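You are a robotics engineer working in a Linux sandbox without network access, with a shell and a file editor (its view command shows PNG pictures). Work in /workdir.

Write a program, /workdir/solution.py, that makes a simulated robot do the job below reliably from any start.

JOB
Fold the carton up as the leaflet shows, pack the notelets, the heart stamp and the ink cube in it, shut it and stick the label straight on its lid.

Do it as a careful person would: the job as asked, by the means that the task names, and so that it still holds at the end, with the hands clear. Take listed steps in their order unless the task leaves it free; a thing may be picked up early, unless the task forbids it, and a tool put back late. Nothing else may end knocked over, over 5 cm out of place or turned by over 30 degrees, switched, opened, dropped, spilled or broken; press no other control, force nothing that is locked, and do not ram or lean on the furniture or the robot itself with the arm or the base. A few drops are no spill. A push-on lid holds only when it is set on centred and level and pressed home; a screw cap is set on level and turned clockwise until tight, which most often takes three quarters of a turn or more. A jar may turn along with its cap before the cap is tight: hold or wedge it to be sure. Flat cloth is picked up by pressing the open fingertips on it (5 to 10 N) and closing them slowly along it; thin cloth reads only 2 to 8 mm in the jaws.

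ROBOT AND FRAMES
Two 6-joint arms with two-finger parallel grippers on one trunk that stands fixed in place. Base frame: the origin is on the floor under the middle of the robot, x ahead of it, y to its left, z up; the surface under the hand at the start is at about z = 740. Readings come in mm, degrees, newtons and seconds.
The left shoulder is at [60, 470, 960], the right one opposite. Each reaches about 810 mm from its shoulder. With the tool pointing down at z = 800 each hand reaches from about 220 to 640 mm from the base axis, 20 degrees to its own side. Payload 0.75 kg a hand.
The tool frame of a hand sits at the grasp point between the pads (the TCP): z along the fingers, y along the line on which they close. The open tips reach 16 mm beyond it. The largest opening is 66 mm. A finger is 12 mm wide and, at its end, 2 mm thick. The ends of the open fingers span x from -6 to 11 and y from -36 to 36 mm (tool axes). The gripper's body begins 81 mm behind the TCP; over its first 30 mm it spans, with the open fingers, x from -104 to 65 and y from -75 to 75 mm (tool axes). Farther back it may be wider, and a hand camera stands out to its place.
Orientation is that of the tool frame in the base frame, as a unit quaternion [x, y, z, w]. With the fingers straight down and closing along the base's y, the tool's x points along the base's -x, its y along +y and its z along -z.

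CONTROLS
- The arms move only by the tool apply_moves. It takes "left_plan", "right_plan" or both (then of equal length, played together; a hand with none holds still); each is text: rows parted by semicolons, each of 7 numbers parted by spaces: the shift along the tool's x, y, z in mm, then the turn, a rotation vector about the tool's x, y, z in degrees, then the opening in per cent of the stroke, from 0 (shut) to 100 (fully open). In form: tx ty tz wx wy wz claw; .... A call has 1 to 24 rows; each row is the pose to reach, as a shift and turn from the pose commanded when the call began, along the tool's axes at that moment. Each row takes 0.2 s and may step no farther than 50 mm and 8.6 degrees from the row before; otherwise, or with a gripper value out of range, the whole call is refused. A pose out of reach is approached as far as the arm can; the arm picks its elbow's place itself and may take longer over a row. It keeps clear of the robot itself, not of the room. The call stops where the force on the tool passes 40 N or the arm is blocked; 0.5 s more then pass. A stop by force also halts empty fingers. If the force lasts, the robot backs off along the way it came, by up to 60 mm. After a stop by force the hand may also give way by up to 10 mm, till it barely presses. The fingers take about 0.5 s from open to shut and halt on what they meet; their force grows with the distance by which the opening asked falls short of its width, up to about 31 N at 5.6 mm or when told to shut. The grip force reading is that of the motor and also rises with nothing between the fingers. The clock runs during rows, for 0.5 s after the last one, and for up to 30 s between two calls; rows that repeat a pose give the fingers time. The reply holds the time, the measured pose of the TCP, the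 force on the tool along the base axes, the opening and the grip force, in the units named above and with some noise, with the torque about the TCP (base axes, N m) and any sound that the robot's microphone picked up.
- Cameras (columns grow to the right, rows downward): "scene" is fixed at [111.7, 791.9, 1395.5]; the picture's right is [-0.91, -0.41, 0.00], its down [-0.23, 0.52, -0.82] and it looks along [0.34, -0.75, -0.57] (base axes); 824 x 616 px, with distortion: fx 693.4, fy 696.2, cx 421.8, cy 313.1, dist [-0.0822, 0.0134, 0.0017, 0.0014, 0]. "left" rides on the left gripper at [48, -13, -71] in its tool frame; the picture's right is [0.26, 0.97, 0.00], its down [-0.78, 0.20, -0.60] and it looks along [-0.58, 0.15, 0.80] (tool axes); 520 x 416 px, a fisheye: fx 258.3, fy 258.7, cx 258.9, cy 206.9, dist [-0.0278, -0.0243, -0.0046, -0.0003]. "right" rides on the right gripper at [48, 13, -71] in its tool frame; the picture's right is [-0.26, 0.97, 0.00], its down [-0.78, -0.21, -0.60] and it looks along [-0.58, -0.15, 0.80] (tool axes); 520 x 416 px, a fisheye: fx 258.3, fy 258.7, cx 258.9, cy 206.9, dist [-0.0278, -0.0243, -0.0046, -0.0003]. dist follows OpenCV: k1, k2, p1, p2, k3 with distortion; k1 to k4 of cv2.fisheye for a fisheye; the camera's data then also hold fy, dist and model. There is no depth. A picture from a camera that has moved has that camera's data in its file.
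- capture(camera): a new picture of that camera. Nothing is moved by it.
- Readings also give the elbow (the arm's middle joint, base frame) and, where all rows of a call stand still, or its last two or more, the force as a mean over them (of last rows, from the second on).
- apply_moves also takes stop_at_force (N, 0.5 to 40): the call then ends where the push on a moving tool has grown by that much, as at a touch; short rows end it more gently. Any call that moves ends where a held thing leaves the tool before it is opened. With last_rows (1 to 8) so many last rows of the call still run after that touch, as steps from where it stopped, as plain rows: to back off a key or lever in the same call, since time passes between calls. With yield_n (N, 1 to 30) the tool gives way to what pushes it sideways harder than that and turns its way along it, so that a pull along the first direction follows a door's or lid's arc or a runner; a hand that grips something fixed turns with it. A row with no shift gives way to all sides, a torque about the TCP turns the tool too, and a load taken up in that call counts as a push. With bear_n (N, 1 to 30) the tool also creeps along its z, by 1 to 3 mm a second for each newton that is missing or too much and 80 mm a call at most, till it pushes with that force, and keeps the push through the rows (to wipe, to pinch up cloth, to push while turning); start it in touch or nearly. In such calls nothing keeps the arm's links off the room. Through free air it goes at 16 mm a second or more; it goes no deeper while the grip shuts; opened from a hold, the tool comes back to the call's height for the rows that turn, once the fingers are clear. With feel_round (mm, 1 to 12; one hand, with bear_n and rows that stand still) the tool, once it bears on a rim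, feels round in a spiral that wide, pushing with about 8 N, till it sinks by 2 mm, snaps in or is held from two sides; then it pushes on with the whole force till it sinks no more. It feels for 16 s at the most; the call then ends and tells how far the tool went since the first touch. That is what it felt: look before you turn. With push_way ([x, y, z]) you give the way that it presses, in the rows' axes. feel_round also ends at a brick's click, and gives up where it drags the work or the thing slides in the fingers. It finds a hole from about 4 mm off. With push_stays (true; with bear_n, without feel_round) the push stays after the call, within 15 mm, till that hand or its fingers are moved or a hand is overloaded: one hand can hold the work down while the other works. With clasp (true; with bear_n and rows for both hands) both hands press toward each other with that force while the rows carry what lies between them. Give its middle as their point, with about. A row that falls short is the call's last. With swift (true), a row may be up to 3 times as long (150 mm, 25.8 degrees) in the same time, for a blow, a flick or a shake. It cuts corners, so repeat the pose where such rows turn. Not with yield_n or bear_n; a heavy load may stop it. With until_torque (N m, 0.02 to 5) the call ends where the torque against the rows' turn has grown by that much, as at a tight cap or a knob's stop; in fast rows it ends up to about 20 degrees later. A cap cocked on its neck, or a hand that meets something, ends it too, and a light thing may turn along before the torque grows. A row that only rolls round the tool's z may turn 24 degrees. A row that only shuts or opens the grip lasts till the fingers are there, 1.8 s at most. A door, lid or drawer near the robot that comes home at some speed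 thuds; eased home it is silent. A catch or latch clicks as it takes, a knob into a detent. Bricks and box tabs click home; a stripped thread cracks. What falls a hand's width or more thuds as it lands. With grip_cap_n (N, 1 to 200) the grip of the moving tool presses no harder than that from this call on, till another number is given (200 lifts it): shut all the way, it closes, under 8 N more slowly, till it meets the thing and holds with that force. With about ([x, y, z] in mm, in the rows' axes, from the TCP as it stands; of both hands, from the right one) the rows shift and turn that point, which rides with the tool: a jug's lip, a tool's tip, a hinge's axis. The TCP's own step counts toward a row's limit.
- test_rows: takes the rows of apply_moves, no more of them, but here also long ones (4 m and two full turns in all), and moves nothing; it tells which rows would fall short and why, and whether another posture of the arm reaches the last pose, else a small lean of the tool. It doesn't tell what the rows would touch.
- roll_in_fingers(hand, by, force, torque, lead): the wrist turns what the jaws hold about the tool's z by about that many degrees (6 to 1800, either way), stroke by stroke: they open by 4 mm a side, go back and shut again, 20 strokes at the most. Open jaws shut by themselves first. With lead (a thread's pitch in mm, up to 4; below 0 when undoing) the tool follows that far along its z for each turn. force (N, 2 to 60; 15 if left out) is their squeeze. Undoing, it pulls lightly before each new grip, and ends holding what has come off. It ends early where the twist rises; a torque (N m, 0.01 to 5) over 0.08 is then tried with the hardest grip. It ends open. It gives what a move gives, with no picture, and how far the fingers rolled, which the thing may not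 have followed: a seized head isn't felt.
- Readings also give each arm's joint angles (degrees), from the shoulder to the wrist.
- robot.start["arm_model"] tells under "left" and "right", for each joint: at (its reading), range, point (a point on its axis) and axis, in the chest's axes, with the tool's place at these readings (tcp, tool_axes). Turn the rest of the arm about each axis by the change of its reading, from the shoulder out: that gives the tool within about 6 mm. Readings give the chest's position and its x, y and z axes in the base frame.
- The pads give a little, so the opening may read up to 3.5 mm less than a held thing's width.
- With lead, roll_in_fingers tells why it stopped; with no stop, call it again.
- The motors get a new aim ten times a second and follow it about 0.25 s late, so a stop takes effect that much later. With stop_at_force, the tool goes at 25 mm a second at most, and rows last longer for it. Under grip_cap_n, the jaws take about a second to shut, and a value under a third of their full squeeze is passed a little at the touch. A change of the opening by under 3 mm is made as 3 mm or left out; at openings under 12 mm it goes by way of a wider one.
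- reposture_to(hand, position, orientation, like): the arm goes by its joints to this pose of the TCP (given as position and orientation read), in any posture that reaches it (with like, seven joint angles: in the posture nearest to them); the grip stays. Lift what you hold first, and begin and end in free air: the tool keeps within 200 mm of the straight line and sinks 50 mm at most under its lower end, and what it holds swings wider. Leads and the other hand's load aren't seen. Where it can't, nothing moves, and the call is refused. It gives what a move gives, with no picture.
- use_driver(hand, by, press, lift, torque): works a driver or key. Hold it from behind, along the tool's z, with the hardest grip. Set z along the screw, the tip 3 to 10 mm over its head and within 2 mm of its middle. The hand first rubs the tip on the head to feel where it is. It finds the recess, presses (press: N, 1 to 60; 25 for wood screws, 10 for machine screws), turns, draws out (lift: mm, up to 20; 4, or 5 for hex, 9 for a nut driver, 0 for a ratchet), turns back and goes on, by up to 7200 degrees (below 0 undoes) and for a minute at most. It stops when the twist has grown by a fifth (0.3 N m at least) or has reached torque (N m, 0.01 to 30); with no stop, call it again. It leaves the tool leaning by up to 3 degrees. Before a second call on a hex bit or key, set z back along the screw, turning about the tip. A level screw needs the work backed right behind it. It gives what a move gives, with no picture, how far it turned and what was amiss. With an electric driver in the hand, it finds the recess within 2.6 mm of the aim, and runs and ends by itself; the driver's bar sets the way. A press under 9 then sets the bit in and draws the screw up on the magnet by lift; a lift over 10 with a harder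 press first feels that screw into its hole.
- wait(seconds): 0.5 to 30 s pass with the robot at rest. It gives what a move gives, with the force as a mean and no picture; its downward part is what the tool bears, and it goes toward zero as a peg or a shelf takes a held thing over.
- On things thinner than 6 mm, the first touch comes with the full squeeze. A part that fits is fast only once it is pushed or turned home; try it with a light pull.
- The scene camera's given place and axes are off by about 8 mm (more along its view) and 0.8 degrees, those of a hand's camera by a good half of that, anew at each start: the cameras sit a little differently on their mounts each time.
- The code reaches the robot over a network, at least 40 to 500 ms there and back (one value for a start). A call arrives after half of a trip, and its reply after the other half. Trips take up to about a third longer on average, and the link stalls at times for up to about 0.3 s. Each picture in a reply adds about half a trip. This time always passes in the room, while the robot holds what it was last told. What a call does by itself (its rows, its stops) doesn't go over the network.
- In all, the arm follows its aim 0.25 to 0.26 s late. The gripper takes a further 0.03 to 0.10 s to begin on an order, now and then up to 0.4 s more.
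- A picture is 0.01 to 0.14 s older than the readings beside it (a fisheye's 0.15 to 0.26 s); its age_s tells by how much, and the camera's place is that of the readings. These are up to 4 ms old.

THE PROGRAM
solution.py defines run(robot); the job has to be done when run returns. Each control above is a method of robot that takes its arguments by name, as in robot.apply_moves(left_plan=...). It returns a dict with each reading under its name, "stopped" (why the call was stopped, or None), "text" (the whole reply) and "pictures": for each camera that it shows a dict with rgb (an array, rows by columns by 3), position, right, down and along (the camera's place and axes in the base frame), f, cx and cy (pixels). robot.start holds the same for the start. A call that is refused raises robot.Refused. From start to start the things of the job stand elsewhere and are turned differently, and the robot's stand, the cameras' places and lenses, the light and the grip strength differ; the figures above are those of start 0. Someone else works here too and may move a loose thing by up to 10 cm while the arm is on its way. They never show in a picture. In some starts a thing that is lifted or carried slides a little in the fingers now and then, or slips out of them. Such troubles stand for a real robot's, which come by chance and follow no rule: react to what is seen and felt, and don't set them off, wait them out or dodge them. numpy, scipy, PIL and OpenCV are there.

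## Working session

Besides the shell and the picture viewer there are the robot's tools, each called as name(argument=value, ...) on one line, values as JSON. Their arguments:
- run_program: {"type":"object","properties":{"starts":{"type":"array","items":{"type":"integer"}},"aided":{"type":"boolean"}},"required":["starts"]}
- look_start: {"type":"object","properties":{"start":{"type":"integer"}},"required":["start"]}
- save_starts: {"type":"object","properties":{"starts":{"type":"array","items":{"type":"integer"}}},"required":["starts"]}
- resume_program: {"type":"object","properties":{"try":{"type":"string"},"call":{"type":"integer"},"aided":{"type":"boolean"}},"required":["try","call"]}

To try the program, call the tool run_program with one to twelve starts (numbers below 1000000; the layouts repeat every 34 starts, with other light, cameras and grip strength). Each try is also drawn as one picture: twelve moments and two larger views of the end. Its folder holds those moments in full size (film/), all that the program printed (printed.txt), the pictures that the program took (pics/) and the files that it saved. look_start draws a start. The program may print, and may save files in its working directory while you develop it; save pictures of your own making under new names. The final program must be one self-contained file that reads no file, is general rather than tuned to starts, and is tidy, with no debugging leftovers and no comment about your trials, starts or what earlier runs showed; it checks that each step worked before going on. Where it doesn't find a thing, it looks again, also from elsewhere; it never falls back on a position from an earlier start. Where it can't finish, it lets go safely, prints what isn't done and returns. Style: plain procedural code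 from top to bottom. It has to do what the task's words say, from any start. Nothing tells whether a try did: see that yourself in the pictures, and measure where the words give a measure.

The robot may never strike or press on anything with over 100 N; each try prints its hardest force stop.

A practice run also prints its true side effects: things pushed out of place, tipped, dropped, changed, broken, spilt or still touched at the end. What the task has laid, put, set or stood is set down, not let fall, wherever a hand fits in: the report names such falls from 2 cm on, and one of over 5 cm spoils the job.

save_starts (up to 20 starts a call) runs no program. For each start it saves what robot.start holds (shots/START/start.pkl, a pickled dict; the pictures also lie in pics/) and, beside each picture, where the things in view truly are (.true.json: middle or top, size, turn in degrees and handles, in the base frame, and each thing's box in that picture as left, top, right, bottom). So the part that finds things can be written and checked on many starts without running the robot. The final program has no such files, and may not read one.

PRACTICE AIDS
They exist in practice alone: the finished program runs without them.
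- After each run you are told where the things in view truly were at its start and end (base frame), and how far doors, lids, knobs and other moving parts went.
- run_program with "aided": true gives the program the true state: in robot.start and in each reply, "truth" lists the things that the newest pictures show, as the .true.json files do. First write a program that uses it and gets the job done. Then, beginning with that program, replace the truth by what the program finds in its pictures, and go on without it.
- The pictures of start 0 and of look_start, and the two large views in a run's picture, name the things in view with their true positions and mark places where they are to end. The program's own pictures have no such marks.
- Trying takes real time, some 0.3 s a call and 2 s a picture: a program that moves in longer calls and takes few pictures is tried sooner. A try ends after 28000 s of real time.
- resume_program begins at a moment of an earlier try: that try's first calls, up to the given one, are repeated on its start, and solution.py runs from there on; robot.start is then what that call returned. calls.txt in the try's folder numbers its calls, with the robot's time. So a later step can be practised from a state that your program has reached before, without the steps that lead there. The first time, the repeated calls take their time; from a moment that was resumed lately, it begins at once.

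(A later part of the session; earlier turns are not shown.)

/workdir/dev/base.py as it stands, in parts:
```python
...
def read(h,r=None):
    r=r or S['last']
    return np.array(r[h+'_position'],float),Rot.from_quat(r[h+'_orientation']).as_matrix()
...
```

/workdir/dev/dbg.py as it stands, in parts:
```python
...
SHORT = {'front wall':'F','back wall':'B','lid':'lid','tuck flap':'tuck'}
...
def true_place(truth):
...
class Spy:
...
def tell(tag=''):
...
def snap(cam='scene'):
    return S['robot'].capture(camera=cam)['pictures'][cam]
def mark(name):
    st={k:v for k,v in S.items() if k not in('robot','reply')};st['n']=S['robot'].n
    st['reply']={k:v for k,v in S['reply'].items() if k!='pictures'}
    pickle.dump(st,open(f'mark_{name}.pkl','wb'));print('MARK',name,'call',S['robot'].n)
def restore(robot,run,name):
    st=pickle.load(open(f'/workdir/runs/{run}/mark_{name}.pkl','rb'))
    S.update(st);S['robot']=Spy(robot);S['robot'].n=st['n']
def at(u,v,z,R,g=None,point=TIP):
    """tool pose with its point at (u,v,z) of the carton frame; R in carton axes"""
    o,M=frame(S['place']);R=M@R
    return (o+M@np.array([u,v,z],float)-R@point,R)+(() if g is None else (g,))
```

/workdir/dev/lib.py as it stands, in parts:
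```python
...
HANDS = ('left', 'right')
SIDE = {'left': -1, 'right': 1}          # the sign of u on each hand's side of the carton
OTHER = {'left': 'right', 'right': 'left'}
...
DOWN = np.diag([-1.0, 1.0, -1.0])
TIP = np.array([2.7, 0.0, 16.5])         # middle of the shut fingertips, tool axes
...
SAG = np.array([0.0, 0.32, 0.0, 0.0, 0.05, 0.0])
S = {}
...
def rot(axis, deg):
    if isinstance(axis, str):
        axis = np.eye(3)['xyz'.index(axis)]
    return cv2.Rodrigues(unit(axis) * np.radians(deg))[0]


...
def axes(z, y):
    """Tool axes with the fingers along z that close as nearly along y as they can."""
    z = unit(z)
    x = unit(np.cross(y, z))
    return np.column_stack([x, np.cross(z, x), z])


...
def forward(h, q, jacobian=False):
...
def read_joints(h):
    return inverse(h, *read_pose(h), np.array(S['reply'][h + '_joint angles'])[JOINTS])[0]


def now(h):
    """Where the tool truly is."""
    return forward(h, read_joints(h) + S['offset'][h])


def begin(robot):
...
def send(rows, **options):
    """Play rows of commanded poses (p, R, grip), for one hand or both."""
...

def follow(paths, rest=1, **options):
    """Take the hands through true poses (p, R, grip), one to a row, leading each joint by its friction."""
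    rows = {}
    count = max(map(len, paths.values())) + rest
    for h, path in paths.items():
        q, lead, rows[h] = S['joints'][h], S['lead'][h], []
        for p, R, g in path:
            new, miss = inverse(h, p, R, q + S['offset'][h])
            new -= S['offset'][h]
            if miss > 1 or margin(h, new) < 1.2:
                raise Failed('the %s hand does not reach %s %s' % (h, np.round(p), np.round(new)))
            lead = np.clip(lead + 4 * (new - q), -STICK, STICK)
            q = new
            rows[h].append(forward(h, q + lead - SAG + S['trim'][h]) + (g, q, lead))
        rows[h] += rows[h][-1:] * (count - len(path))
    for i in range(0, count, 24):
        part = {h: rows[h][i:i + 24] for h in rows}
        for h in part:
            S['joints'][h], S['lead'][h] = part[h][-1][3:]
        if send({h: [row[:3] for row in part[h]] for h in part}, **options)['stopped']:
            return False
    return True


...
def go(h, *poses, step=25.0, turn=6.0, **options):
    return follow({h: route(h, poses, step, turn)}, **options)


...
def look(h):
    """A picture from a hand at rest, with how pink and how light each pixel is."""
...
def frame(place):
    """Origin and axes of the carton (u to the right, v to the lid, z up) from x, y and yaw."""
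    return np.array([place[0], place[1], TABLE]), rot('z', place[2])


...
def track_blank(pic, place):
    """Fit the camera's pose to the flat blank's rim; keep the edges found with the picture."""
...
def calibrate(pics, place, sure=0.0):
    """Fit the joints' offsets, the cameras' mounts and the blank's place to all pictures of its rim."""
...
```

View /tmp/m.png

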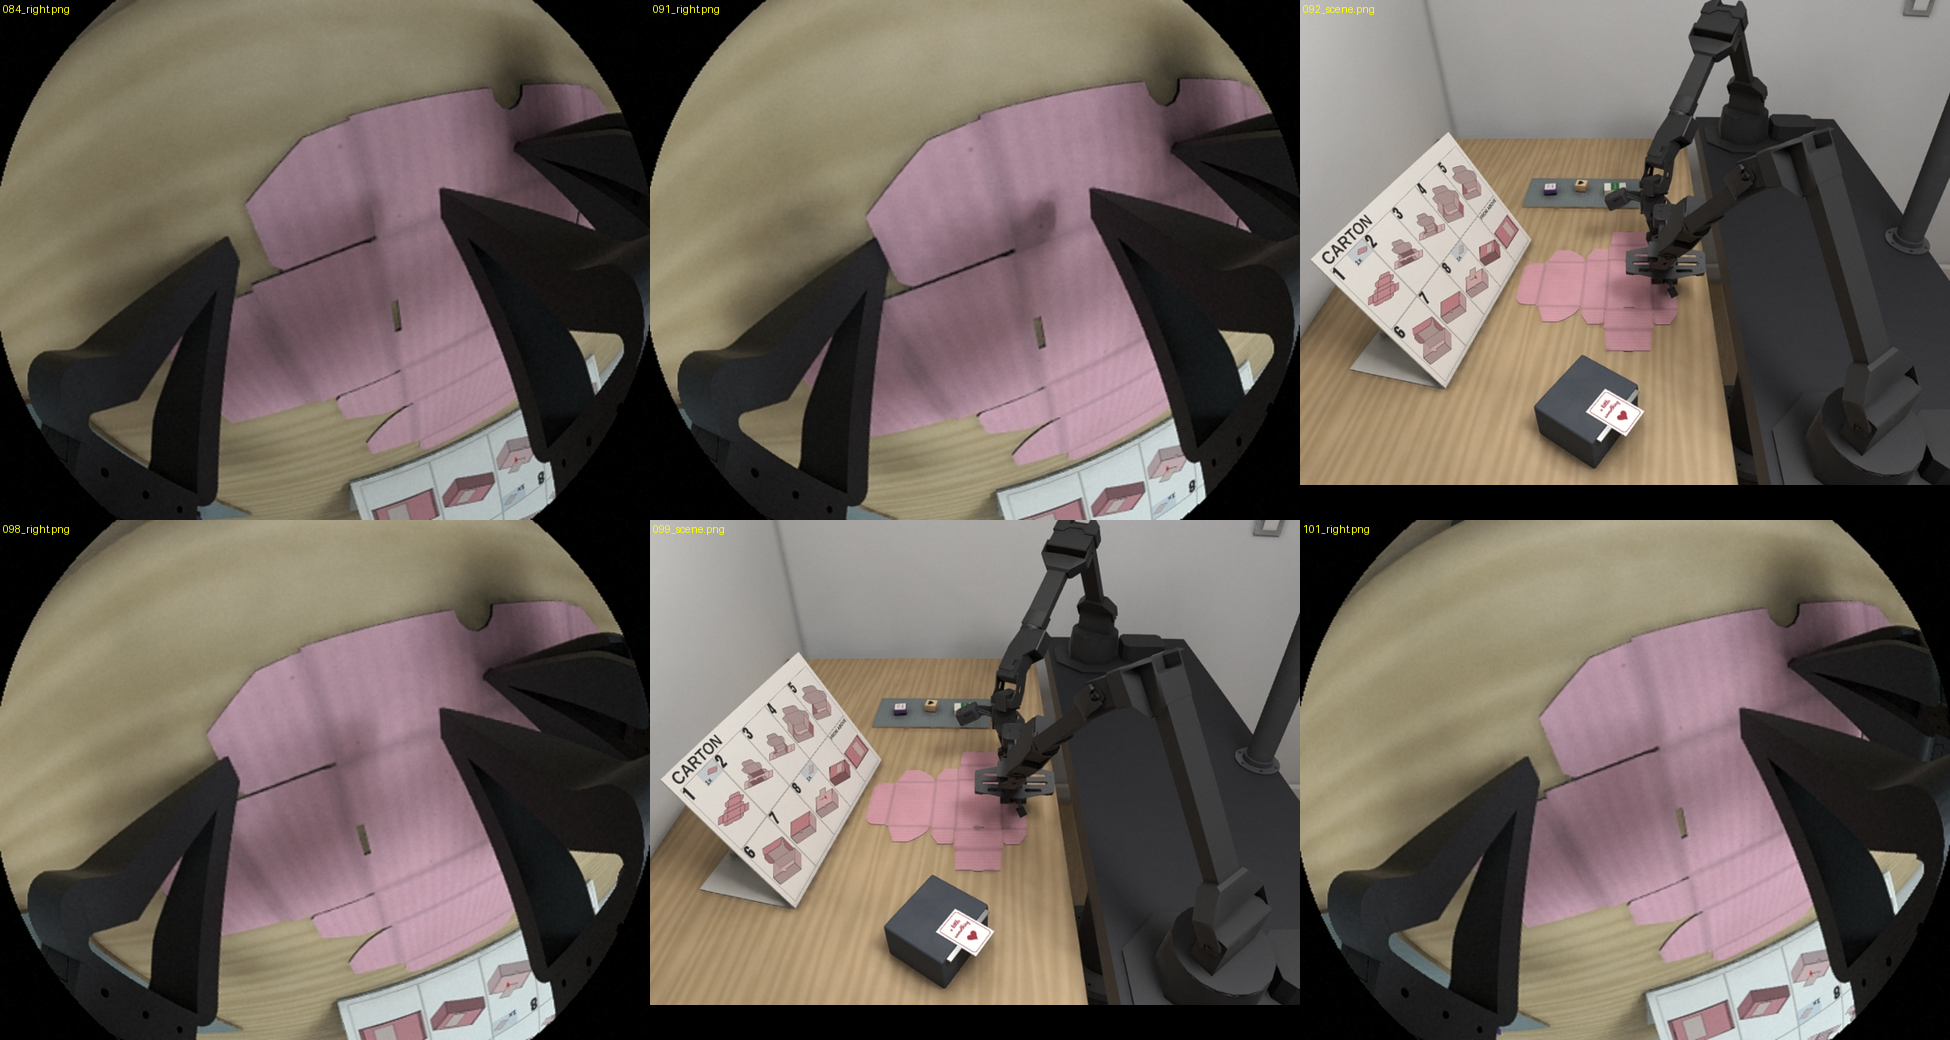

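```bash
cd /workdir/dev; python3 - <<'EOF'
s=open('lib.py').read()
s=s.replace("S = {}\n","STIFF = np.array([43.0, 265.0, 227.0, 78.0, 37.0, 10.4])  # N m per radian\nS = {}\n")
s=s.replace('''def follow(paths, rest=1, **options):''','''def strain(h, q, force, point=TIP):
    """How far the joints' commands must lie ahead for a point of the tool to push with this force."""
    _, R, J = forward(h, q + S['offset'][h], True)
    return np.degrees(J.T @ np.r_[force, np.cross(R @ point, force) / 100] / 1000 / STIFF)


def press(h, force, point=TIP):
    """Stay where the hand is and push with this force."""
    q = S['joints'][h] = read_joints(h)
    S['lead'][h] = np.zeros(6)
    send({h: [forward(h, q - SAG + strain(h, q, np.array(force, float), point)) + (S['grip'][h],)]})


def follow(paths, rest=1, push={}, **options):''')
s=s.replace("q + lead - SAG + S['trim'][h]) + (g, q, lead))","q + lead - SAG + S['trim'][h] + (strain(h, q, *push[h]) if h in push else 0)) + (g, q, lead))")
open('lib.py','w').write(s)
EOF
cat >> dbg.py <<'EOF'
def lean(du,dv,y=(-1,0,0)):
    """fingers pointing down, the hand leaning by du degrees toward +u and dv toward +v"""
    return axes([-np.tan(np.radians(du)),-np.tan(np.radians(dv)),-1],y)
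def local(h,point=TIP):
    o,M=frame(S['place']);p,R=now(h);return M.T@(p+R@point-o)
def vec(u,v,z): return frame(S['place'])[1]@np.array([u,v,z],float)
def retrue():
    p=true_place(S['robot'].truth)
    if p is not None: S['place']=p+S.get('bias',0)
def ang(name):
    for x in S['robot'].truth:
        if 'now' in x and SHORT.get(x['name'][7:])==name: return x['now']
    return np.nan
EOF
cat > e4.py <<'EOF'
def run(robot):
    restore(robot,'005_start11','cal')
    S['bias']=np.array([-0.2,-1.7,-0.7]);retrue()
    for h in HANDS: S['trim'][h]*=0
    RL=lean(-30,0,(0,1,0))
    go('left',at(0,0,60,RL,0),at(0,0,12,RL));go('left',at(0,0,2.5,RL),step=3);tell('down')
    press('left',[0,0,-10]);tell('press %s'%S['reply']['left_ft_force'])
    OUT=np.array([2.7,-33,16.5])
    first=True
    for th,f,step in [(2,4,3),(10,4,3),(25,4,3),(45,4,3),(2,8,6),(10,8,6),(25,8,6),(10,2,6)]:
        R=lean(th,0);retrue()
        go('right',at(188,-22,30,R,100,OUT),at(188,-22,8,R,100,OUT))
        if first: snap('right');first=False
        go('right',at(188,-22,-2,R,100,OUT),step=3)
        z0=local('right',OUT)[2]
        go('right',at(177,-22,z0,R,100,OUT),step=3,push={'right':(vec(-f,0,-2),OUT)})
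        p=local('right',OUT);tell('th %d f %d step %d  contact %s F %s'%(th,f,step,p,S['reply']['right_ft_force']))
        S['joints']['right']=read_joints('right')
        r=75
        go('right',*[at(p[0]-r+r*np.cos(a),p[1],p[2]+r*np.sin(a),R,100,OUT) for a in np.arange(1,24//step+1)*step/r],step=10,push={'right':(vec(-f,0,0),OUT)})
        tell('   lifted %s'%local('right',OUT))
        go('right',at(195,-22,30,R,100,OUT))
        tell('   off')
    mark('a')
EOF
cat lib.py dbg.py e4.py > ../solution.py
```

```text
(no output)
```

resume_program(try="005_start11", call=60, aided=true)

```text
start 11: the program ran to its end; ended at 165 s after 44 calls; force stops 0; side effects: stationery box is still touched; picture: runs/007_start11/film.png
truly, at the start (base frame, mm): carton middle [362.0, 33.0, 741.0], turned -90.0 degrees; notelets middle [407.0, -319.0, 755.0], turned -87.0 degrees; carton inside top [366.0, 33.0, 742.0], turned -90.0 degrees; heart stamp middle [497.0, -330.0, 757.0], turned -98.0 degrees; ink cube middle [577.0, -316.0, 755.0], turned -85.0 degrees; label middle [378.0, 384.0, 815.0], turned -123.0 degrees; carton left outer wall middle [362.0, 134.0, 741.0], turned to -0.0 degrees (shut 90.0, open 0.0); carton left front ear middle [292.0, 126.0, 741.0], turned to -0.0 degrees (shut 90.0, open 0.0); carton left wall top middle [362.0, 162.0, 741.0], turned to -0.0 degrees (shut 90.0, open 0.0); carton front wall middle [291.0, 33.0, 741.0], turned to 0.0 degrees (shut 90.0, open 0.0); carton left inner wall middle [362.0, 188.0, 741.0], turned to -0.0 degrees (shut 90.0, open 0.0); carton left back ear middle [431.0, 126.0, 741.0], turned to 0.0 degrees (shut 90.0, open 0.0); carton back wall middle [433.0, 33.0, 741.0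], turned to -0.0 degrees (shut 90.0, open 0.0); carton right front ear middle [292.0, -60.0, 741.0], turned to -0.0 degrees (shut 90.0, open 0.0); carton left lid wing middle [504.0, 119.0, 741.0], turned to 0.0 degrees (shut 90.0, open 0.0); carton right outer wall middle [362.0, -68.0, 741.0], turned to -0.0 degrees (shut 90.0, open 0.0)
truly, at the end (base frame, mm): carton middle [371.0, 68.0, 741.0], turned -95.0 degrees; notelets middle [407.0, -319.0, 755.0], turned -87.0 degrees; carton inside top [375.0, 68.0, 742.0], turned -95.0 degrees; heart stamp middle [497.0, -330.0, 757.0], turned -98.0 degrees; ink cube middle [577.0, -316.0, 755.0], turned -85.0 degrees; label middle [378.0, 384.0, 815.0], turned -123.0 degrees; carton right inner wall middle [358.0, -85.0, 753.0], turned to 7.6 degrees (shut 90.0, open 0.0); carton right wall top middle [361.0, -59.0, 746.0], turned to 3.6 degrees (shut 90.0, open 0.0); carton front wall middle [301.0, 74.0, 741.0], turned to 0.2 degrees (shut 90.0, open 0.0); carton right outer wall middle [363.0, -32.0, 743.0], turned to 4.8 degrees (shut 90.0, open 0.0); carton back wall middle [442.0, 62.0, 741.0], turned to 0.0 degrees (shut 90.0, open 0.0); carton right front ear middle [295.0, -18.0, 741.0], turned to 0.2 degrees (shut 90.0, open 0.0); carton right back ear middle [432.0, -30.0, 741.0], turned to 0.1 degrees (shut 90.0, open 0.0); carton left outer wall middle [380.0, 169.0, 741.0], turned to 0.2 degrees (shut 90.0, open 0.0); carton left front ear middle [310.0, 167.0, 741.0], turned to 0.0 degrees (shut 90.0, open 0.0); carton left back ear middle [448.0, 155.0, 741.0], turned to 0.1 degrees (shut 90.0, open 0.0)
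truly, parts that move: carton left outer wall turns from 90 (shut) to 0 (open) degrees: -0 at the start, -0 to 0.2 on the way, 0.2 at the end; carton left front ear turns from 90 (shut) to 0 (open) degrees: -0 at the start, -0 to -0 on the way, 0 at the end; carton left wall top turns from 90 (shut) to 0 (open) degrees: -0 at the start, -0 to -0 on the way, -0 at the end; carton front wall turns from 90 (shut) to 0 (open) degrees: 0 at the start, 0 to 0.2 on the way, 0.2 at the end; carton left inner wall turns from 90 (shut) to 0 (open) degrees: -0 at the start, -0 to -0 on the way, -0 at the end; carton left back ear turns from 90 (shut) to 0 (open) degrees: 0 at the start, 0 to 0.1 on the way, 0.1 at the end; carton back wall turns from 90 (shut) to 0 (open) degrees: -0 at the start, -0 to -0 on the way, 0 at the end; carton right front ear turns from 90 (shut) to 0 (open) degrees: -0 at the start, -0 to 0.2 on the way, 0.2 at the end
64.7 -22.5  43.2] e[-0.4 -0.5 -0.8] w66
[82] th 45 f 4 step 3  contact [177.4 -24.1   0.9] F [-5.3, -10.5, 6.4] | Rout=1 | [363  40 741] -91 t0 | L[ 4.3 -0.9  2.9] e[-4.6  0.7 -2.8] w0 R[154.  -24.1  24.3] e[ 0.4 -2.1 -0.1] w66
[83]    lifted [164.7 -32.7  28.1] | Rout=1 | [363  40 741] -91 t0 | L[ 4.3 -0.9  2.9] e[-4.6  0.7 -2.8] w0 R[141.6 -33.1  51.6] e[-8.7 -9.   3.7] w66
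[84]    off | Rout=1 | [363  40 741] -91 t0 | L[ 4.3 -0.9  2.9] e[-4.6  0.7 -2.8] w0 R[172.4 -22.5  53.8] e[ 0.7 -0.5  0.4] w66
[87] th 2 f 8 step 6  contact [171.3 -21.3  -1. ] F [-6.4, -18.3, 8.0] |  | [366  47 741] -91 t0 | L[3.8 0.1 3.2] e[-5.6  1.9 -2.5] w0 R[138.4 -21.6   0.5] e[-5.7  0.4  0.4] w66
[88]    lifted [156.1 -21.7  24.4] | Rin=17 Rtop=14 | [368  55 741] -92 t0 | L[3.1 1.  3.2] e[-6.3  2.8 -2.5] w0 R[123.2 -22.3  26.3] e[-11.4  -0.9   2.6] w66
[89]    off | Rin=3 | [368  56 741] -92 t0 | L[3.2 0.7 3.1] e[-6.2  2.6 -2.6] w0 R[163.7 -21.   29. ] e[ 1.7  1.  -2.2] w66
[92] th 10 f 8 step 6  contact [170.2 -24.5  -0.6] F [-8.1, -17.2, 7.1] | Rin=2 Rtop=-1 | [370  63 741] -94 t0 | L[18.  -2.   3.2] e[-7.   3.4 -2.5] w0 R[137.8 -24.9   5.5] e[-6.7 -2.9  0.6] w66
[93]    lifted [147.6 -31.7  26. ] | Rin=21 Rout=7 Rtop=15 | [372  68 741] -94 t0 | L[17.9 -2.   3.3] e[-7.1  3.4 -2.4] w0 R[115.3 -32.9  32.7] e[-18.6  -8.4   4. ] w66
[94]    off | Rin=7 Rtop=3 | [372  68 741] -94 t0 | L[18.  -2.1  3.2] e[-7.   3.3 -2.5] w0 R[164.  -21.4  34. ] e[ 1.5  0.6 -1.7] w66
[97] th 25 f 8 step 6  contact [164.5 -30.9   3.6] F [-5.3, -8.1, 4.4] | Rin=15 Rtop=9 | [372  69 741] -95 t0 | L[31.3 -4.   3.2] e[-6.9  3.  -2.5] w0 R[134.7 -31.8  17.8] e[-12.4  -9.8   3.9] w66
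[98]    lifted [144.8 -40.3  32.2] | Rin=17 Rout=19 Rtop=12 | [372  69 741] -95 t0 | L[31.4 -4.1  3.2] e[-6.8  2.9 -2.5] w0 R[115.3 -41.3  46.9] e[-15.6 -10.3   5.7] w66
[99]    off | Rin=8 Rout=4 Rtop=3 | [372  69 741] -95 t0 | L[31.4 -4.1  3.2] e[-6.8  2.9 -2.5] w0 R[166.5 -20.2  42.5] e[ 1.4  1.8 -1.5] w66
[102] th 10 f 2 step 6  contact [172.8 -23.9  -0.8] F [-4.4, -7.7, 2.6] | Rin=8 Rout=4 Rtop=3 | [371  68 741] -95 t0 | L[32.3 -4.   3. ] e[-6.4  2.7 -2.7] w0 R[140.3 -24.2   5. ] e[-4.2 -2.2 -0.1] w66
[103]    lifted [166.2 -24.2  20.5] | Rin=11 Rout=13 Rtop=7 | [371  68 741] -95 t0 | L[32.3 -4.1  3. ] e[-6.4  2.6 -2.7] w0 R[133.8 -24.3  26.5] e[-2.7 -0.4 -2. ] w66
[104]    off | Rin=8 Rout=5 Rtop=4 | [371  68 741] -95 t0 | L[32.3 -4.1  3. ] e[-6.4  2.6 -2.7] w0 R[163.6 -20.1  32.4] e[ 1.1  1.9 -3.3] w66
MARK a call 104
```

```bash
cd /workdir; head -14 runs/007_start11/printed.txt; tail -3 runs/007_start11/calls.txt; ls -la --time-style=full-iso runs/007_start11 runs/007_start11/pics | cut -c30-
```

```text
[62] down |  | [362  33 741] -90 t0 | L[ 2.3 -0.6  5.6] e[ 2.3 -0.6  3.1] w0
[63] press [1.5, -1.4, 4.4] |  | [361  33 741] -90 t0 | L[ 0.7 -1.2  3.3] e[-1.6 -0.7 -2.3] w0
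[67] th 2 f 4 step 3  contact [175.7 -23.1  -0.8] F [-7.0, -14.7, 5.1] |  | [362  36 741] -90 t0 | L[-0.5  0.1  3.1] e[-2.9 -0.  -2.6] w0 R[142.7 -23.    0.2] e[-1.3 -1.   0.1] w66
[68]    lifted [169.9 -22.4  21.4] | Rin=14 Rtop=13 | [362  37 741] -90 t0 | L[-1.   0.4  3. ] e[-3.4  0.3 -2.7] w0 R[136.9 -22.4  22.6] e[-2.   0.7 -1.3] w66
[69]    off | Rin=-1 Rout=1 Rtop=-1 | [362  37 741] -90 t0 | L[-1.   0.4  3. ] e[-3.4  0.3 -2.7] w0 R[163.  -19.   29.3] e[ 1.   3.  -1.9] w66
[72] th 10 f 4 step 3  contact [176.6 -23.   -0.8] F [-6.2, -12.5, 4.1] | Rin=-1 Rout=1 Rtop=-1 | [363  39 741] -90 t0 | L[ 2.3 -0.2  3.3] e[-3.8  0.6 -2.4] w0 R[144.  -22.8   4.8] e[-0.5 -0.8 -0.3] w66
[73]    lifted [162.5 -28.5  23.5] | Rin=-0 Rout=0 | [363  39 741] -90 t0 | L[ 1.9 -0.   3.2] e[-4.2  0.8 -2.5] w0 R[130.1 -29.4  29.6] e[-10.1  -6.4   1.1] w66
[74]    off | Rin=-0 Rout=0 | [363  39 741] -90 t0 | L[ 2.  -0.   3.2] e[-4.1  0.8 -2.5] w0 R[162.4 -21.8  34.5] e[-0.1  0.2 -1.3] w66
[77] th 25 f 4 step 3  contact [177.4 -24.6   0.2] F [-6.5, -11.9, 5.6] | Rin=-0 Rout=0 | [363  40 741] -90 t0 | L[ 3.9 -0.9  3.2] e[-4.4  0.9 -2.5] w0 R[147.4 -24.8  13.9] e[ 0.3 -2.8 -0.1] w66
[78]    lifted [165.2 -28.5  26.7] | Rout=1 | [363  40 741] -90 t0 | L[ 3.9 -0.9  3.2] e[-4.4  0.9 -2.5] w0 R[135.4 -29.2  40.7] e[-8.4 -4.6  3. ] w66
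[79]    off | Rout=1 | [363  40 741] -90 t0 | L[ 4.  -0.9  3.2] e[-4.3  0.9 -2.5] w0 R[164.7 -22.5  43.2] e[-0.4 -0.5 -0.8] w66
[82] th 45 f 4 step 3  contact [177.4 -24.1   0.9] F [-5.3, -10.5, 6.4] | Rout=1 | [363  40 741] -91 t0 | L[ 4.3 -0.9  2.9] e[-4.6  0.7 -2.8] w0 R[154.  -24.1  24.3] e[ 0.4 -2.1 -0.1] w66
[83]    lifted [164.7 -32.7  28.1] | Rout=1 | [363  40 741] -91 t0 | L[ 4.3 -0.9  2.9] e[-4.6  0.7 -2.8] w0 R[141.6 -33.1  51.6] e[-8.7 -9.   3.7] w66
[84]    off | Rout=1 | [363  40 741] -91 t0 | L[ 4.3 -0.9  2.9] e[-4.6  0.7 -2.8] w0 R[172.4 -22.5  53.8] e[ 0.7 -0.5  0.4] w66
102 162.3 s apply_moves
103 164.0 s apply_moves
104 165.2 s apply_moves


096 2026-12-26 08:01:26.829370881 +0000 .
096 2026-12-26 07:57:58.269363258 +0000 ..
266 1970-01-01 00:00:00.000000000 +0000 calls.txt
096 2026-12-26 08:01:26.813370880 +0000 film
783 1970-01-01 00:00:00.000000000 +0000 film.png
627 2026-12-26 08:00:53.478659216 +0000 mark_a.pkl
096 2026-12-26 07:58:24.535256234 +0000 pics
088 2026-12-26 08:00:53.478659216 +0000 printed.txt
005 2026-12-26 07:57:58.274173889 +0000 solution.py



96 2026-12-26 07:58:24.535256234 +0000 .
96 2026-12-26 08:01:26.829370881 +0000 ..
75 1970-01-01 00:00:00.000000000 +0000 082_right.json
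83 1970-01-01 00:00:00.000000000 +0000 082_right.png
```

```bash
cd /workdir; for r in 004_start11 004_start14 005_start11 006_start11; do ls -l --time-style=full-iso runs/$r/solution.py runs/$r/printed.txt | cut -c30-; done; for g in egl osmesa glfw; do MUJOCO_GL=$g timeout 20 python3 -c "
import mujoco
m=mujoco.MjModel.from_xml_string('<mujoco><worldbody><geom size=\"1\"/></worldbody></mujoco>');d=mujoco.MjData(m);r=mujoco.Renderer(m);mujoco.mj_forward(m,d);r.update_scene(d);print('$g',r.render().shape)" 2>&1 | tail -1; done
cd dev; cat > e5.py <<'EOF'
def run(robot):
    restore(robot,'005_start11','cal')
    S['bias']=np.array([-0.2,-1.7,-0.7]);retrue()
    for h in HANDS: S['trim'][h]*=0
    RL=lean(-35,5,(0,1,0))
    go('left',at(-50,15,60,RL,0),at(-50,15,12,RL));go('left',at(-50,15,2.5,RL),step=3)
    press('left',[0,0,-14]);tell('press %s'%S['reply']['left_ft_force'])
    R=lean(20,-2,(0,1,0));OUT=np.array([-2.5,-33,16.5]) if R[2,0]<0 else np.array([8,-33,16.5])
    retrue();u=45
    go('right',at(u,-104,30,R,100,OUT),at(u,-104,8,R,100,OUT))
    go('right',at(u,-104,-2,R,100,OUT),step=3)
    z0=local('right',OUT)[2]
    go('right',at(u,-94,z0,R,100,OUT),step=3,push={'right':(vec(0,1.5,-1),OUT)})
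    p=local('right',OUT);tell('contact %s F %s'%(p,S['reply']['right_ft_force']));snap('right')
    S['joints']['right']=read_joints('right')
    def arc(a,r): return at(u,-46-r*np.cos(np.radians(a)),r*np.sin(np.radians(a)),R,100,OUT)
    go('right',*[arc(a,49) for a in range(5,61,5)],step=10,push={'right':(vec(0,1,0),OUT)});tell('60')
    go('right',arc(60,60),arc(30,60));tell('released');snap('right')
    for top in (75,90,105,120,135):
        go('right',arc(top-55,42),*[arc(a,42) for a in range(top-50,top+1,10)],step=10);tell('%d F %s'%(top,S['reply']['right_ft_force']))
        if top==120:
            S['robot'].wait(seconds=4);tell('held')
        go('right',*[arc(a,42) for a in range(top-10,top-51,-10)],step=10);tell('released')
    snap('right');snap('left')
    S['robot'].wait(seconds=5);tell('later')
    mark('a')
EOF
cat lib.py dbg.py e5.py > ../solution.py
```

```text
 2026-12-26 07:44:50.709334473 +0000 runs/004_start11/printed.txt
 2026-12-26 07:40:42.687160925 +0000 runs/004_start11/solution.py
 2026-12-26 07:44:37.921334006 +0000 runs/004_start14/printed.txt
 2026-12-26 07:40:42.840808236 +0000 runs/004_start14/solution.py
0 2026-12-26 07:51:43.948547800 +0000 runs/005_start11/printed.txt
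4 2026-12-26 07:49:23.731927138 +0000 runs/005_start11/solution.py
0 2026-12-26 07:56:06.886568448 +0000 runs/006_start11/printed.txt
2 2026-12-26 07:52:53.327902395 +0000 runs/006_start11/solution.py
AttributeError: 'NoneType' object has no attribute 'eglQueryString'
AttributeError: 'NoneType' object has no attribute 'glGetError'
mujoco.FatalError: an OpenGL platform library has not been loaded into this process, this most likely means that a valid OpenGL context has not been created before mjr_makeContext was called
```

resume_program(try="005_start11", call=60, aided=true)

```text
start 11: the program ran to its end; ended at 142 s after 24 calls; force stops 0; side effects: stationery box is still touched; picture: runs/008_start11/film.png
truly, at the start (base frame, mm): carton middle [362.0, 33.0, 741.0], turned -90.0 degrees; notelets middle [407.0, -319.0, 755.0], turned -87.0 degrees; carton inside top [366.0, 33.0, 742.0], turned -90.0 degrees; heart stamp middle [497.0, -330.0, 757.0], turned -98.0 degrees; ink cube middle [577.0, -316.0, 755.0], turned -85.0 degrees; label middle [378.0, 384.0, 815.0], turned -123.0 degrees; carton left outer wall middle [362.0, 134.0, 741.0], turned to -0.0 degrees (shut 90.0, open 0.0); carton left front ear middle [292.0, 126.0, 741.0], turned to -0.0 degrees (shut 90.0, open 0.0); carton left wall top middle [362.0, 162.0, 741.0], turned to -0.0 degrees (shut 90.0, open 0.0); carton front wall middle [291.0, 33.0, 741.0], turned to 0.0 degrees (shut 90.0, open 0.0); carton left inner wall middle [362.0, 188.0, 741.0], turned to -0.0 degrees (shut 90.0, open 0.0); carton left back ear middle [431.0, 126.0, 741.0], turned to 0.0 degrees (shut 90.0, open 0.0); carton back wall middle [433.0, 33.0, 741.0], turned to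 -0.0 degrees (shut 90.0, open 0.0); carton right front ear middle [292.0, -60.0, 741.0], turned to -0.0 degrees (shut 90.0, open 0.0); carton left lid wing middle [504.0, 119.0, 741.0], turned to 0.0 degrees (shut 90.0, open 0.0); carton right outer wall middle [362.0, -68.0, 741.0], turned to -0.0 degrees (shut 90.0, open 0.0)
truly, at the end (base frame, mm): carton middle [362.0, 33.0, 741.0], turned -90.0 degrees; notelets middle [407.0, -319.0, 755.0], turned -87.0 degrees; carton inside top [366.0, 33.0, 742.0], turned -90.0 degrees; heart stamp middle [497.0, -330.0, 757.0], turned -98.0 degrees; ink cube middle [577.0, -316.0, 755.0], turned -85.0 degrees; label middle [378.0, 384.0, 815.0], turned -123.0 degrees; carton left outer wall middle [361.0, 134.0, 741.0], turned to 0.0 degrees (shut 90.0, open 0.0); carton left back ear middle [431.0, 127.0, 741.0], turned to 0.0 degrees (shut 90.0, open 0.0); carton right outer wall middle [363.0, -68.0, 741.0], turned to -0.0 degrees (shut 90.0, open 0.0); carton left wall top middle [361.0, 162.0, 741.0], turned to -0.0 degrees (shut 90.0, open 0.0); carton right front ear middle [293.0, -60.0, 741.0], turned to 0.0 degrees (shut 90.0, open 0.0); carton back wall middle [433.0, 34.0, 741.0], turned to 0.0 degrees (shut 90.0, open 0.0); carton right wall top middle [363.0, -95.0, 741.0], turned to -0.0 degrees (shut 90.0, open 0.0); carton left front ear middle [292.0, 126.0, 741.0], turned to 0.0 degrees (shut 90.0, open 0.0); carton front wall middle [291.0, 33.0, 742.0], turned to 1.2 degrees (shut 90.0, open 0.0); carton left inner wall middle [361.0, 188.0, 741.0], turned to -0.0 degrees (shut 90.0, open 0.0)
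truly, parts that move: carton left outer wall turns from 90 (shut) to 0 (open) degrees: -0 at the start, -0 to -0 on the way, 0 at the end; carton left front ear turns from 90 (shut) to 0 (open) degrees: -0 at the start, -0 to -0 on the way, 0 at the end; carton left wall top turns from 90 (shut) to 0 (open) degrees: -0 at the start, -0 to -0 on the way, -0 at the end; carton front wall turns from 90 (shut) to 0 (open) degrees: 0 at the start, 0 to 1.2 on the way, 1.2 at the end; carton left inner wall turns from 90 (shut) to 0 (open) degrees: -0 at the start, -0 to -0 on the way, -0 at the end; carton left back ear turns from 90 (shut) to 0 (open) degrees: 0 at the start, 0 to 0 on the way, 0 at the end; carton back wall turns from 90 (shut) to 0 (open) degrees: -0 at the start, -0 to -0 on the way, 0 at the end; carton right front ear turns from 90 (shut) to 0 (open) degrees: -0 at the start, -0 to -0 on the way, 0 at the end
[63] press [0.8, -0.5, 9.6] |  | [362  33 741] -90 t0 | L[-48.1  14.5   3.8] e[-0.4  0.3 -1.6] w0
[66] contact [ 44.8 -94.4   2.2] F [-7.8, -7.9, 4.1] |  | [362  33 741] -90 t0 | L[-48.2  14.7   3.7] e[-0.5  0.5 -1.7] w0 R[ 49.8 -61.4   1.7] e[-0.5 -0.3  0.4] w66
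[68] 60 | F=1 | [362  33 741] -90 t0 | L[-48.1  14.6   3.7] e[-0.4  0.5 -1.7] w0 R[ 53.1 -31.8  40.5] e[ 2.8  5.7 -1.2] w66
[69] released | F=1 | [362  33 741] -90 t0 | L[-48.1  14.6   3.7] e[-0.4  0.5 -1.7] w0 R[ 52.1 -62.9  28.7] e[ 1.7  2.1 -0.5] w66
[71] 75 F [-5.3, -8.5, 2.3] | F=1 | [362  33 741] -90 t0 | L[-48.1  14.6   3.7] e[-0.4  0.4 -1.7] w0 R[ 50.2 -24.4  40.1] e[-0.1 -0.5  0.4] w66
[72] released | F=1 | [362  33 741] -90 t0 | L[-48.1  14.6   3.7] e[-0.4  0.4 -1.7] w0 R[ 51.6 -48.5  17.9] e[1.3 2.6 1. ] w66
[73] 90 F [-6.1, -7.7, 2.3] | F=1 | [362  33 741] -90 t0 | L[-48.1  14.6   3.7] e[-0.4  0.4 -1.7] w0 R[ 51.7 -10.8  41.5] e[1.4 2.3 0.3] w66
[74] released | F=1 | [362  33 741] -90 t0 | L[-48.1  14.6   3.7] e[-0.4  0.4 -1.7] w0 R[ 52.4 -44.8  24.4] e[ 2.1  0.4 -1.8] w66
[75] 105 F [-6.9, -7.5, 1.4] |  | [362  33 741] -90 t0 | L[-48.1  14.6   3.7] e[-0.4  0.4 -1.7] w0 R[50.6 -2.4 40. ] e[ 0.2 -0.3  0.2] w66
[76] released | F=1 | [362  33 741] -90 t0 | L[-48.1  14.6   3.7] e[-0.4  0.4 -1.7] w0 R[ 52.2 -37.   30.5] e[ 1.9  0.1 -3.1] w66
[77] 120 F [-6.1, -6.9, 2.1] |  | [362  33 741] -90 t0 | L[-48.1  14.6   3.7] e[-0.4  0.4 -1.7] w0 R[50.7  8.5 35.3] e[ 0.4  0.6 -0.3] w66
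[78] held |  | [362  33 741] -90 t0 | L[-48.1  14.6   3.7] e[-0.4  0.4 -1.7] w0 R[50.7  8.5 35.3] e[ 0.4  0.6 -0.3] w66
[79] released | F=1 | [362  33 741] -90 t0 | L[-48.1  14.6   3.7] e[-0.4  0.4 -1.7] w0 R[ 52.8 -27.1  35.5] e[ 2.4  0.3 -3.1] w66
[80] 135 F [-7.4, -8.6, 1.5] |  | [362  33 741] -90 t0 | L[-48.1  14.6   3.7] e[-0.4  0.4 -1.7] w0 R[51.4 17.9 28.5] e[ 1.   1.2 -0.4] w66
[81] released | F=1 | [362  33 741] -90 t0 | L[-48.1  14.6   3.7] e[-0.4  0.4 -1.7] w0 R[ 52.9 -15.6  37.2] e[ 2.5  1.  -3.9] w66
[84] later | F=1 | [362  33 741] -90 t0 | L[-48.1  14.6   3.7] e[-0.4  0.4 -1.7] w0 R[ 52.9 -15.6  37.2] e[ 2.5  1.  -3.9] w66
MARK a call 84
```

```bash
cd /workdir/dev; cat > e5.py <<'EOF'
def run(robot):
    restore(robot,'005_start11','cal')
    S['bias']=np.array([-0.2,-1.7,-0.7]);retrue()
    for h in HANDS: S['trim'][h]*=0
    RL=lean(-35,5,(0,1,0))
    go('left',at(-50,15,60,RL,0),at(-50,15,12,RL));go('left',at(-50,15,2.5,RL),step=3)
    press('left',[0,0,-16]);tell('press %s'%S['reply']['left_ft_force'])
    R=lean(0,-2,(0,1,0));OUT=np.array([2.7,-33,16.5])
    retrue();u=45
    go('right',at(u,-104,30,R,100,OUT),at(u,-104,8,R,100,OUT))
    go('right',at(u,-104,-2,R,100,OUT),step=3)
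    z0=local('right',OUT)[2]
    go('right',at(u,-93,z0,R,100,OUT),step=3,push={'right':(vec(0,3,-1),OUT)})
    p=local('right',OUT);tell('contact %s F %s'%(p,S['reply']['right_ft_force']));snap('right')
    S['joints']['right']=read_joints('right')
    def arc(a,r,R=R): return at(u,p[1]+50-r*np.cos(np.radians(a)),p[2]+r*np.sin(np.radians(a)),R,100,OUT)
    go('right',*[arc(a,50-a/15) for a in range(4,61,4)],step=10,push={'right':(vec(0,3,0),OUT)});tell('60')
    if ang('F')<20: return
    go('right',arc(60,60),arc(30,60));tell('released');snap('right')
    for top in (80,100,120,140):
        go('right',arc(top-55,42),*[arc(a,42) for a in range(top-50,top+1,10)],step=10);tell('%d F %s'%(top,S['reply']['right_ft_force']))
        if top==120:
            S['robot'].wait(seconds=3);tell('held')
        go('right',*[arc(a,42) for a in range(top-10,top-51,-10)],step=10);tell('released')
    snap('right');snap('left')
    S['robot'].wait(seconds=4);tell('later')
    mark('a')
EOF
cat lib.py dbg.py e5.py > ../solution.py
```

```text
(no output)
```

resume_program(try="005_start11", call=60, aided=true)

```text
start 11: the program ran to its end; ended at 109 s after 8 calls; force stops 0; side effects: stationery box is still touched; picture: runs/009_start11/film.png
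truly, at the start (base frame, mm): carton middle [362.0, 33.0, 741.0], turned -90.0 degrees; notelets middle [407.0, -319.0, 755.0], turned -87.0 degrees; carton inside top [366.0, 33.0, 742.0], turned -90.0 degrees; heart stamp middle [497.0, -330.0, 757.0], turned -98.0 degrees; ink cube middle [577.0, -316.0, 755.0], turned -85.0 degrees; label middle [378.0, 384.0, 815.0], turned -123.0 degrees; carton left outer wall middle [362.0, 134.0, 741.0], turned to -0.0 degrees (shut 90.0, open 0.0); carton left front ear middle [292.0, 126.0, 741.0], turned to -0.0 degrees (shut 90.0, open 0.0); carton left wall top middle [362.0, 162.0, 741.0], turned to -0.0 degrees (shut 90.0, open 0.0); carton front wall middle [291.0, 33.0, 741.0], turned to 0.0 degrees (shut 90.0, open 0.0); carton left inner wall middle [362.0, 188.0, 741.0], turned to -0.0 degrees (shut 90.0, open 0.0); carton left back ear middle [431.0, 126.0, 741.0], turned to 0.0 degrees (shut 90.0, open 0.0); carton back wall middle [433.0, 33.0, 741.0], turned to -0.0 degrees (shut 90.0, open 0.0); carton right front ear middle [292.0, -60.0, 741.0], turned to -0.0 degrees (shut 90.0, open 0.0); carton left lid wing middle [504.0, 119.0, 741.0], turned to 0.0 degrees (shut 90.0, open 0.0); carton right outer wall middle [362.0, -68.0, 741.0], turned to -0.0 degrees (shut 90.0, open 0.0)
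truly, at the end (base frame, mm): carton middle [367.0, 34.0, 741.0], turned -87.0 degrees; notelets middle [407.0, -319.0, 755.0], turned -87.0 degrees; carton inside top [371.0, 34.0, 742.0], turned -87.0 degrees; heart stamp middle [497.0, -330.0, 757.0], turned -98.0 degrees; ink cube middle [577.0, -316.0, 755.0], turned -85.0 degrees; label middle [378.0, 384.0, 815.0], turned -123.0 degrees; carton left outer wall middle [361.0, 135.0, 741.0], turned to 0.1 degrees (shut 90.0, open 0.0); carton left back ear middle [431.0, 130.0, 741.0], turned to 0.1 degrees (shut 90.0, open 0.0); carton left wall top middle [360.0, 162.0, 741.0], turned to -0.0 degrees (shut 90.0, open 0.0); carton right outer wall middle [372.0, -67.0, 741.0], turned to 0.1 degrees (shut 90.0, open 0.0); carton back wall middle [438.0, 38.0, 741.0], turned to 0.0 degrees (shut 90.0, open 0.0); carton right front ear middle [303.0, -63.0, 741.0], turned to 0.0 degrees (shut 90.0, open 0.0); carton front wall middle [296.0, 30.0, 742.0], turned to 1.2 degrees (shut 90.0, open 0.0); carton left front ear middle [292.0, 123.0, 741.0], turned to 0.0 degrees (shut 90.0, open 0.0); carton right wall top middle [374.0, -94.0, 741.0], turned to -0.0 degrees (shut 90.0, open 0.0); carton left inner wall middle [358.0, 188.0, 741.0], turned to -0.0 degrees (shut 90.0, open 0.0)
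truly, parts that move: carton left outer wall turns from 90 (shut) to 0 (open) degrees: -0 at the start, -0 to 0.1 on the way, 0.1 at the end; carton left front ear turns from 90 (shut) to 0 (open) degrees: -0 at the start, -0 to -0 on the way, 0 at the end; carton left wall top turns from 90 (shut) to 0 (open) degrees: -0 at the start, -0 to -0 on the way, -0 at the end; carton front wall turns from 90 (shut) to 0 (open) degrees: 0 at the start, 0 to 1.2 on the way, 1.2 at the end; carton left inner wall turns from 90 (shut) to 0 (open) degrees: -0 at the start, -0 to -0 on the way, -0 at the end; carton left back ear turns from 90 (shut) to 0 (open) degrees: 0 at the start, 0 to 0.1 on the way, 0.1 at the end; carton back wall turns from 90 (shut) to 0 (open) degrees: -0 at the start, -0 to -0 on the way, 0 at the end; carton right front ear turns from 90 (shut) to 0 (open) degrees: -0 at the start, -0 to -0 on the way, 0 at the end
[63] press [2.8, -1.5, 12.2] |  | [362  33 741] -90 t0 | L[-48.   14.9   3.7] e[-0.2  0.7 -1.7] w0
[66] contact [ 46.4 -93.4  -1.5] F [-11.2, -12.2, 6.5] |  | [363  33 741] -89 t0 | L[-48.3  15.3   3.7] e[-0.6  1.1 -1.7] w0 R[ 45.8 -60.4  -0.3] e[ 0.8 -0.4  0.1] w66
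[68] 60 | F=1 | [367  34 741] -87 t0 | L[-49.4  16.6   3.5] e[-1.6  2.4 -1.9] w0 R[ 52.  -15.7  41.5] e[ 7.  17.7  2. ] w66
```

```bash
cd /workdir/dev; cat >> dbg.py <<'EOF'
def quickcal(robot):
    begin(Spy(robot))
    S['place']=place=true_place(robot.start['truth'])
    pics=[]
    for h in HANDS:
        s=SIDE[h]
        if h=='left': go(OTHER[h],([300,s*330,1000],DOWN),step=45)
        for u,v,z,az,tilt,yaw in [(10,-10,110,0,10,0),(40,0,60,30,25,55),(30,0,60,-20,30,-50),(20,-10,60,60,35,10)]:
            l=np.array([-s*np.cos(np.radians(az)),np.sin(np.radians(az)),0])
            R=rot(np.cross([0,0,-1],l),tilt)@rot('z',90+s*yaw)@DOWN
            try: go(h,at(s*u,v,z,R),step=40,turn=8,rest=3)
            except Failed as e: print(e);continue
            pic=look(h)
            if track_blank(pic,place): pics.append(pic)
            else: print('lost')
        go(h,at(s*150,0,150,rot('z',90)@DOWN) if h=='right' else ([300,-s*300,1000],DOWN),step=40,turn=8)
    S['bias']=calibrate(pics,place,5)-place;retrue()
    mark('cal')
EOF
cat > e6.py <<'EOF'
def run(robot):
    quickcal(robot)
    rng=np.random.default_rng(int(abs(robot.start['left_position'][0])*10))
    R=lean(0,-2,(0,1,0));OUT=np.array([2.7,-33,16.5])
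    RL=lean(-35,5,(0,1,0))
    go('left',at(-40,0,60,RL,0),at(-40,0,12,RL),step=40,turn=8);go('left',at(-40,0,2.5,RL),step=4)
    press('left',[0,0,-20])
    u=35;sg=1
    go('right',at(u,-103,40,R,100,OUT),step=40,turn=8)
    for k in range(12):
        th=rng.choice([-8,-3,0,3,8]);f=rng.choice([1.,2,3.5,6]);step=rng.choice([2.75,5.5,11])
        g=100 if th>=2 else 100
        retrue()
        if th>=2: R=lean(0,-th,(0,1,0));P=OUT;g=100
        else:
            R=lean(0,-(17+th),(0,1,0));P=np.array([2.7,35,16.5]);g=100
            R=lean(0,-1.7,(0,1,0)) if th==0 else R
            if th==0: P=OUT
            else: R=lean(0,-(17+th),(0,1,0));P=np.array([2.7,2,16.5]);g=0
        go('right',at(u,-103,10,R,g,P),step=20,turn=8)
        go('right',at(u,-103,-1.5,R,g,P),step=4,rest=0)
        z0=local('right',P)[2]
        go('right',at(u,-95,z0,R,g,P),step=3,push={'right':(vec(0,f,-1),P)},rest=0)
        retrue();p=local('right',P)
        S['joints']['right']=read_joints('right');c0=S['place'].copy();a0=ang('F')
        go('right',at(p[0],p[1]+1.3,p[2]+11,R,g,P),step=step+.1,push={'right':(vec(0,f,0),P)},rest=0)
        a=ang('F');retrue();p2=local('right',P)
        print('RES th %d f %.1f step %.1f  a0 %.1f angle %.1f  contact %s end %s slid %s'%(th,f,step,a0,a,p,p2,S['place']-c0))
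        go('right',at(u,-106,12,R,g,P),rest=0)
EOF
cat lib.py dbg.py e6.py > ../solution.py
```

```text
(no output)
```

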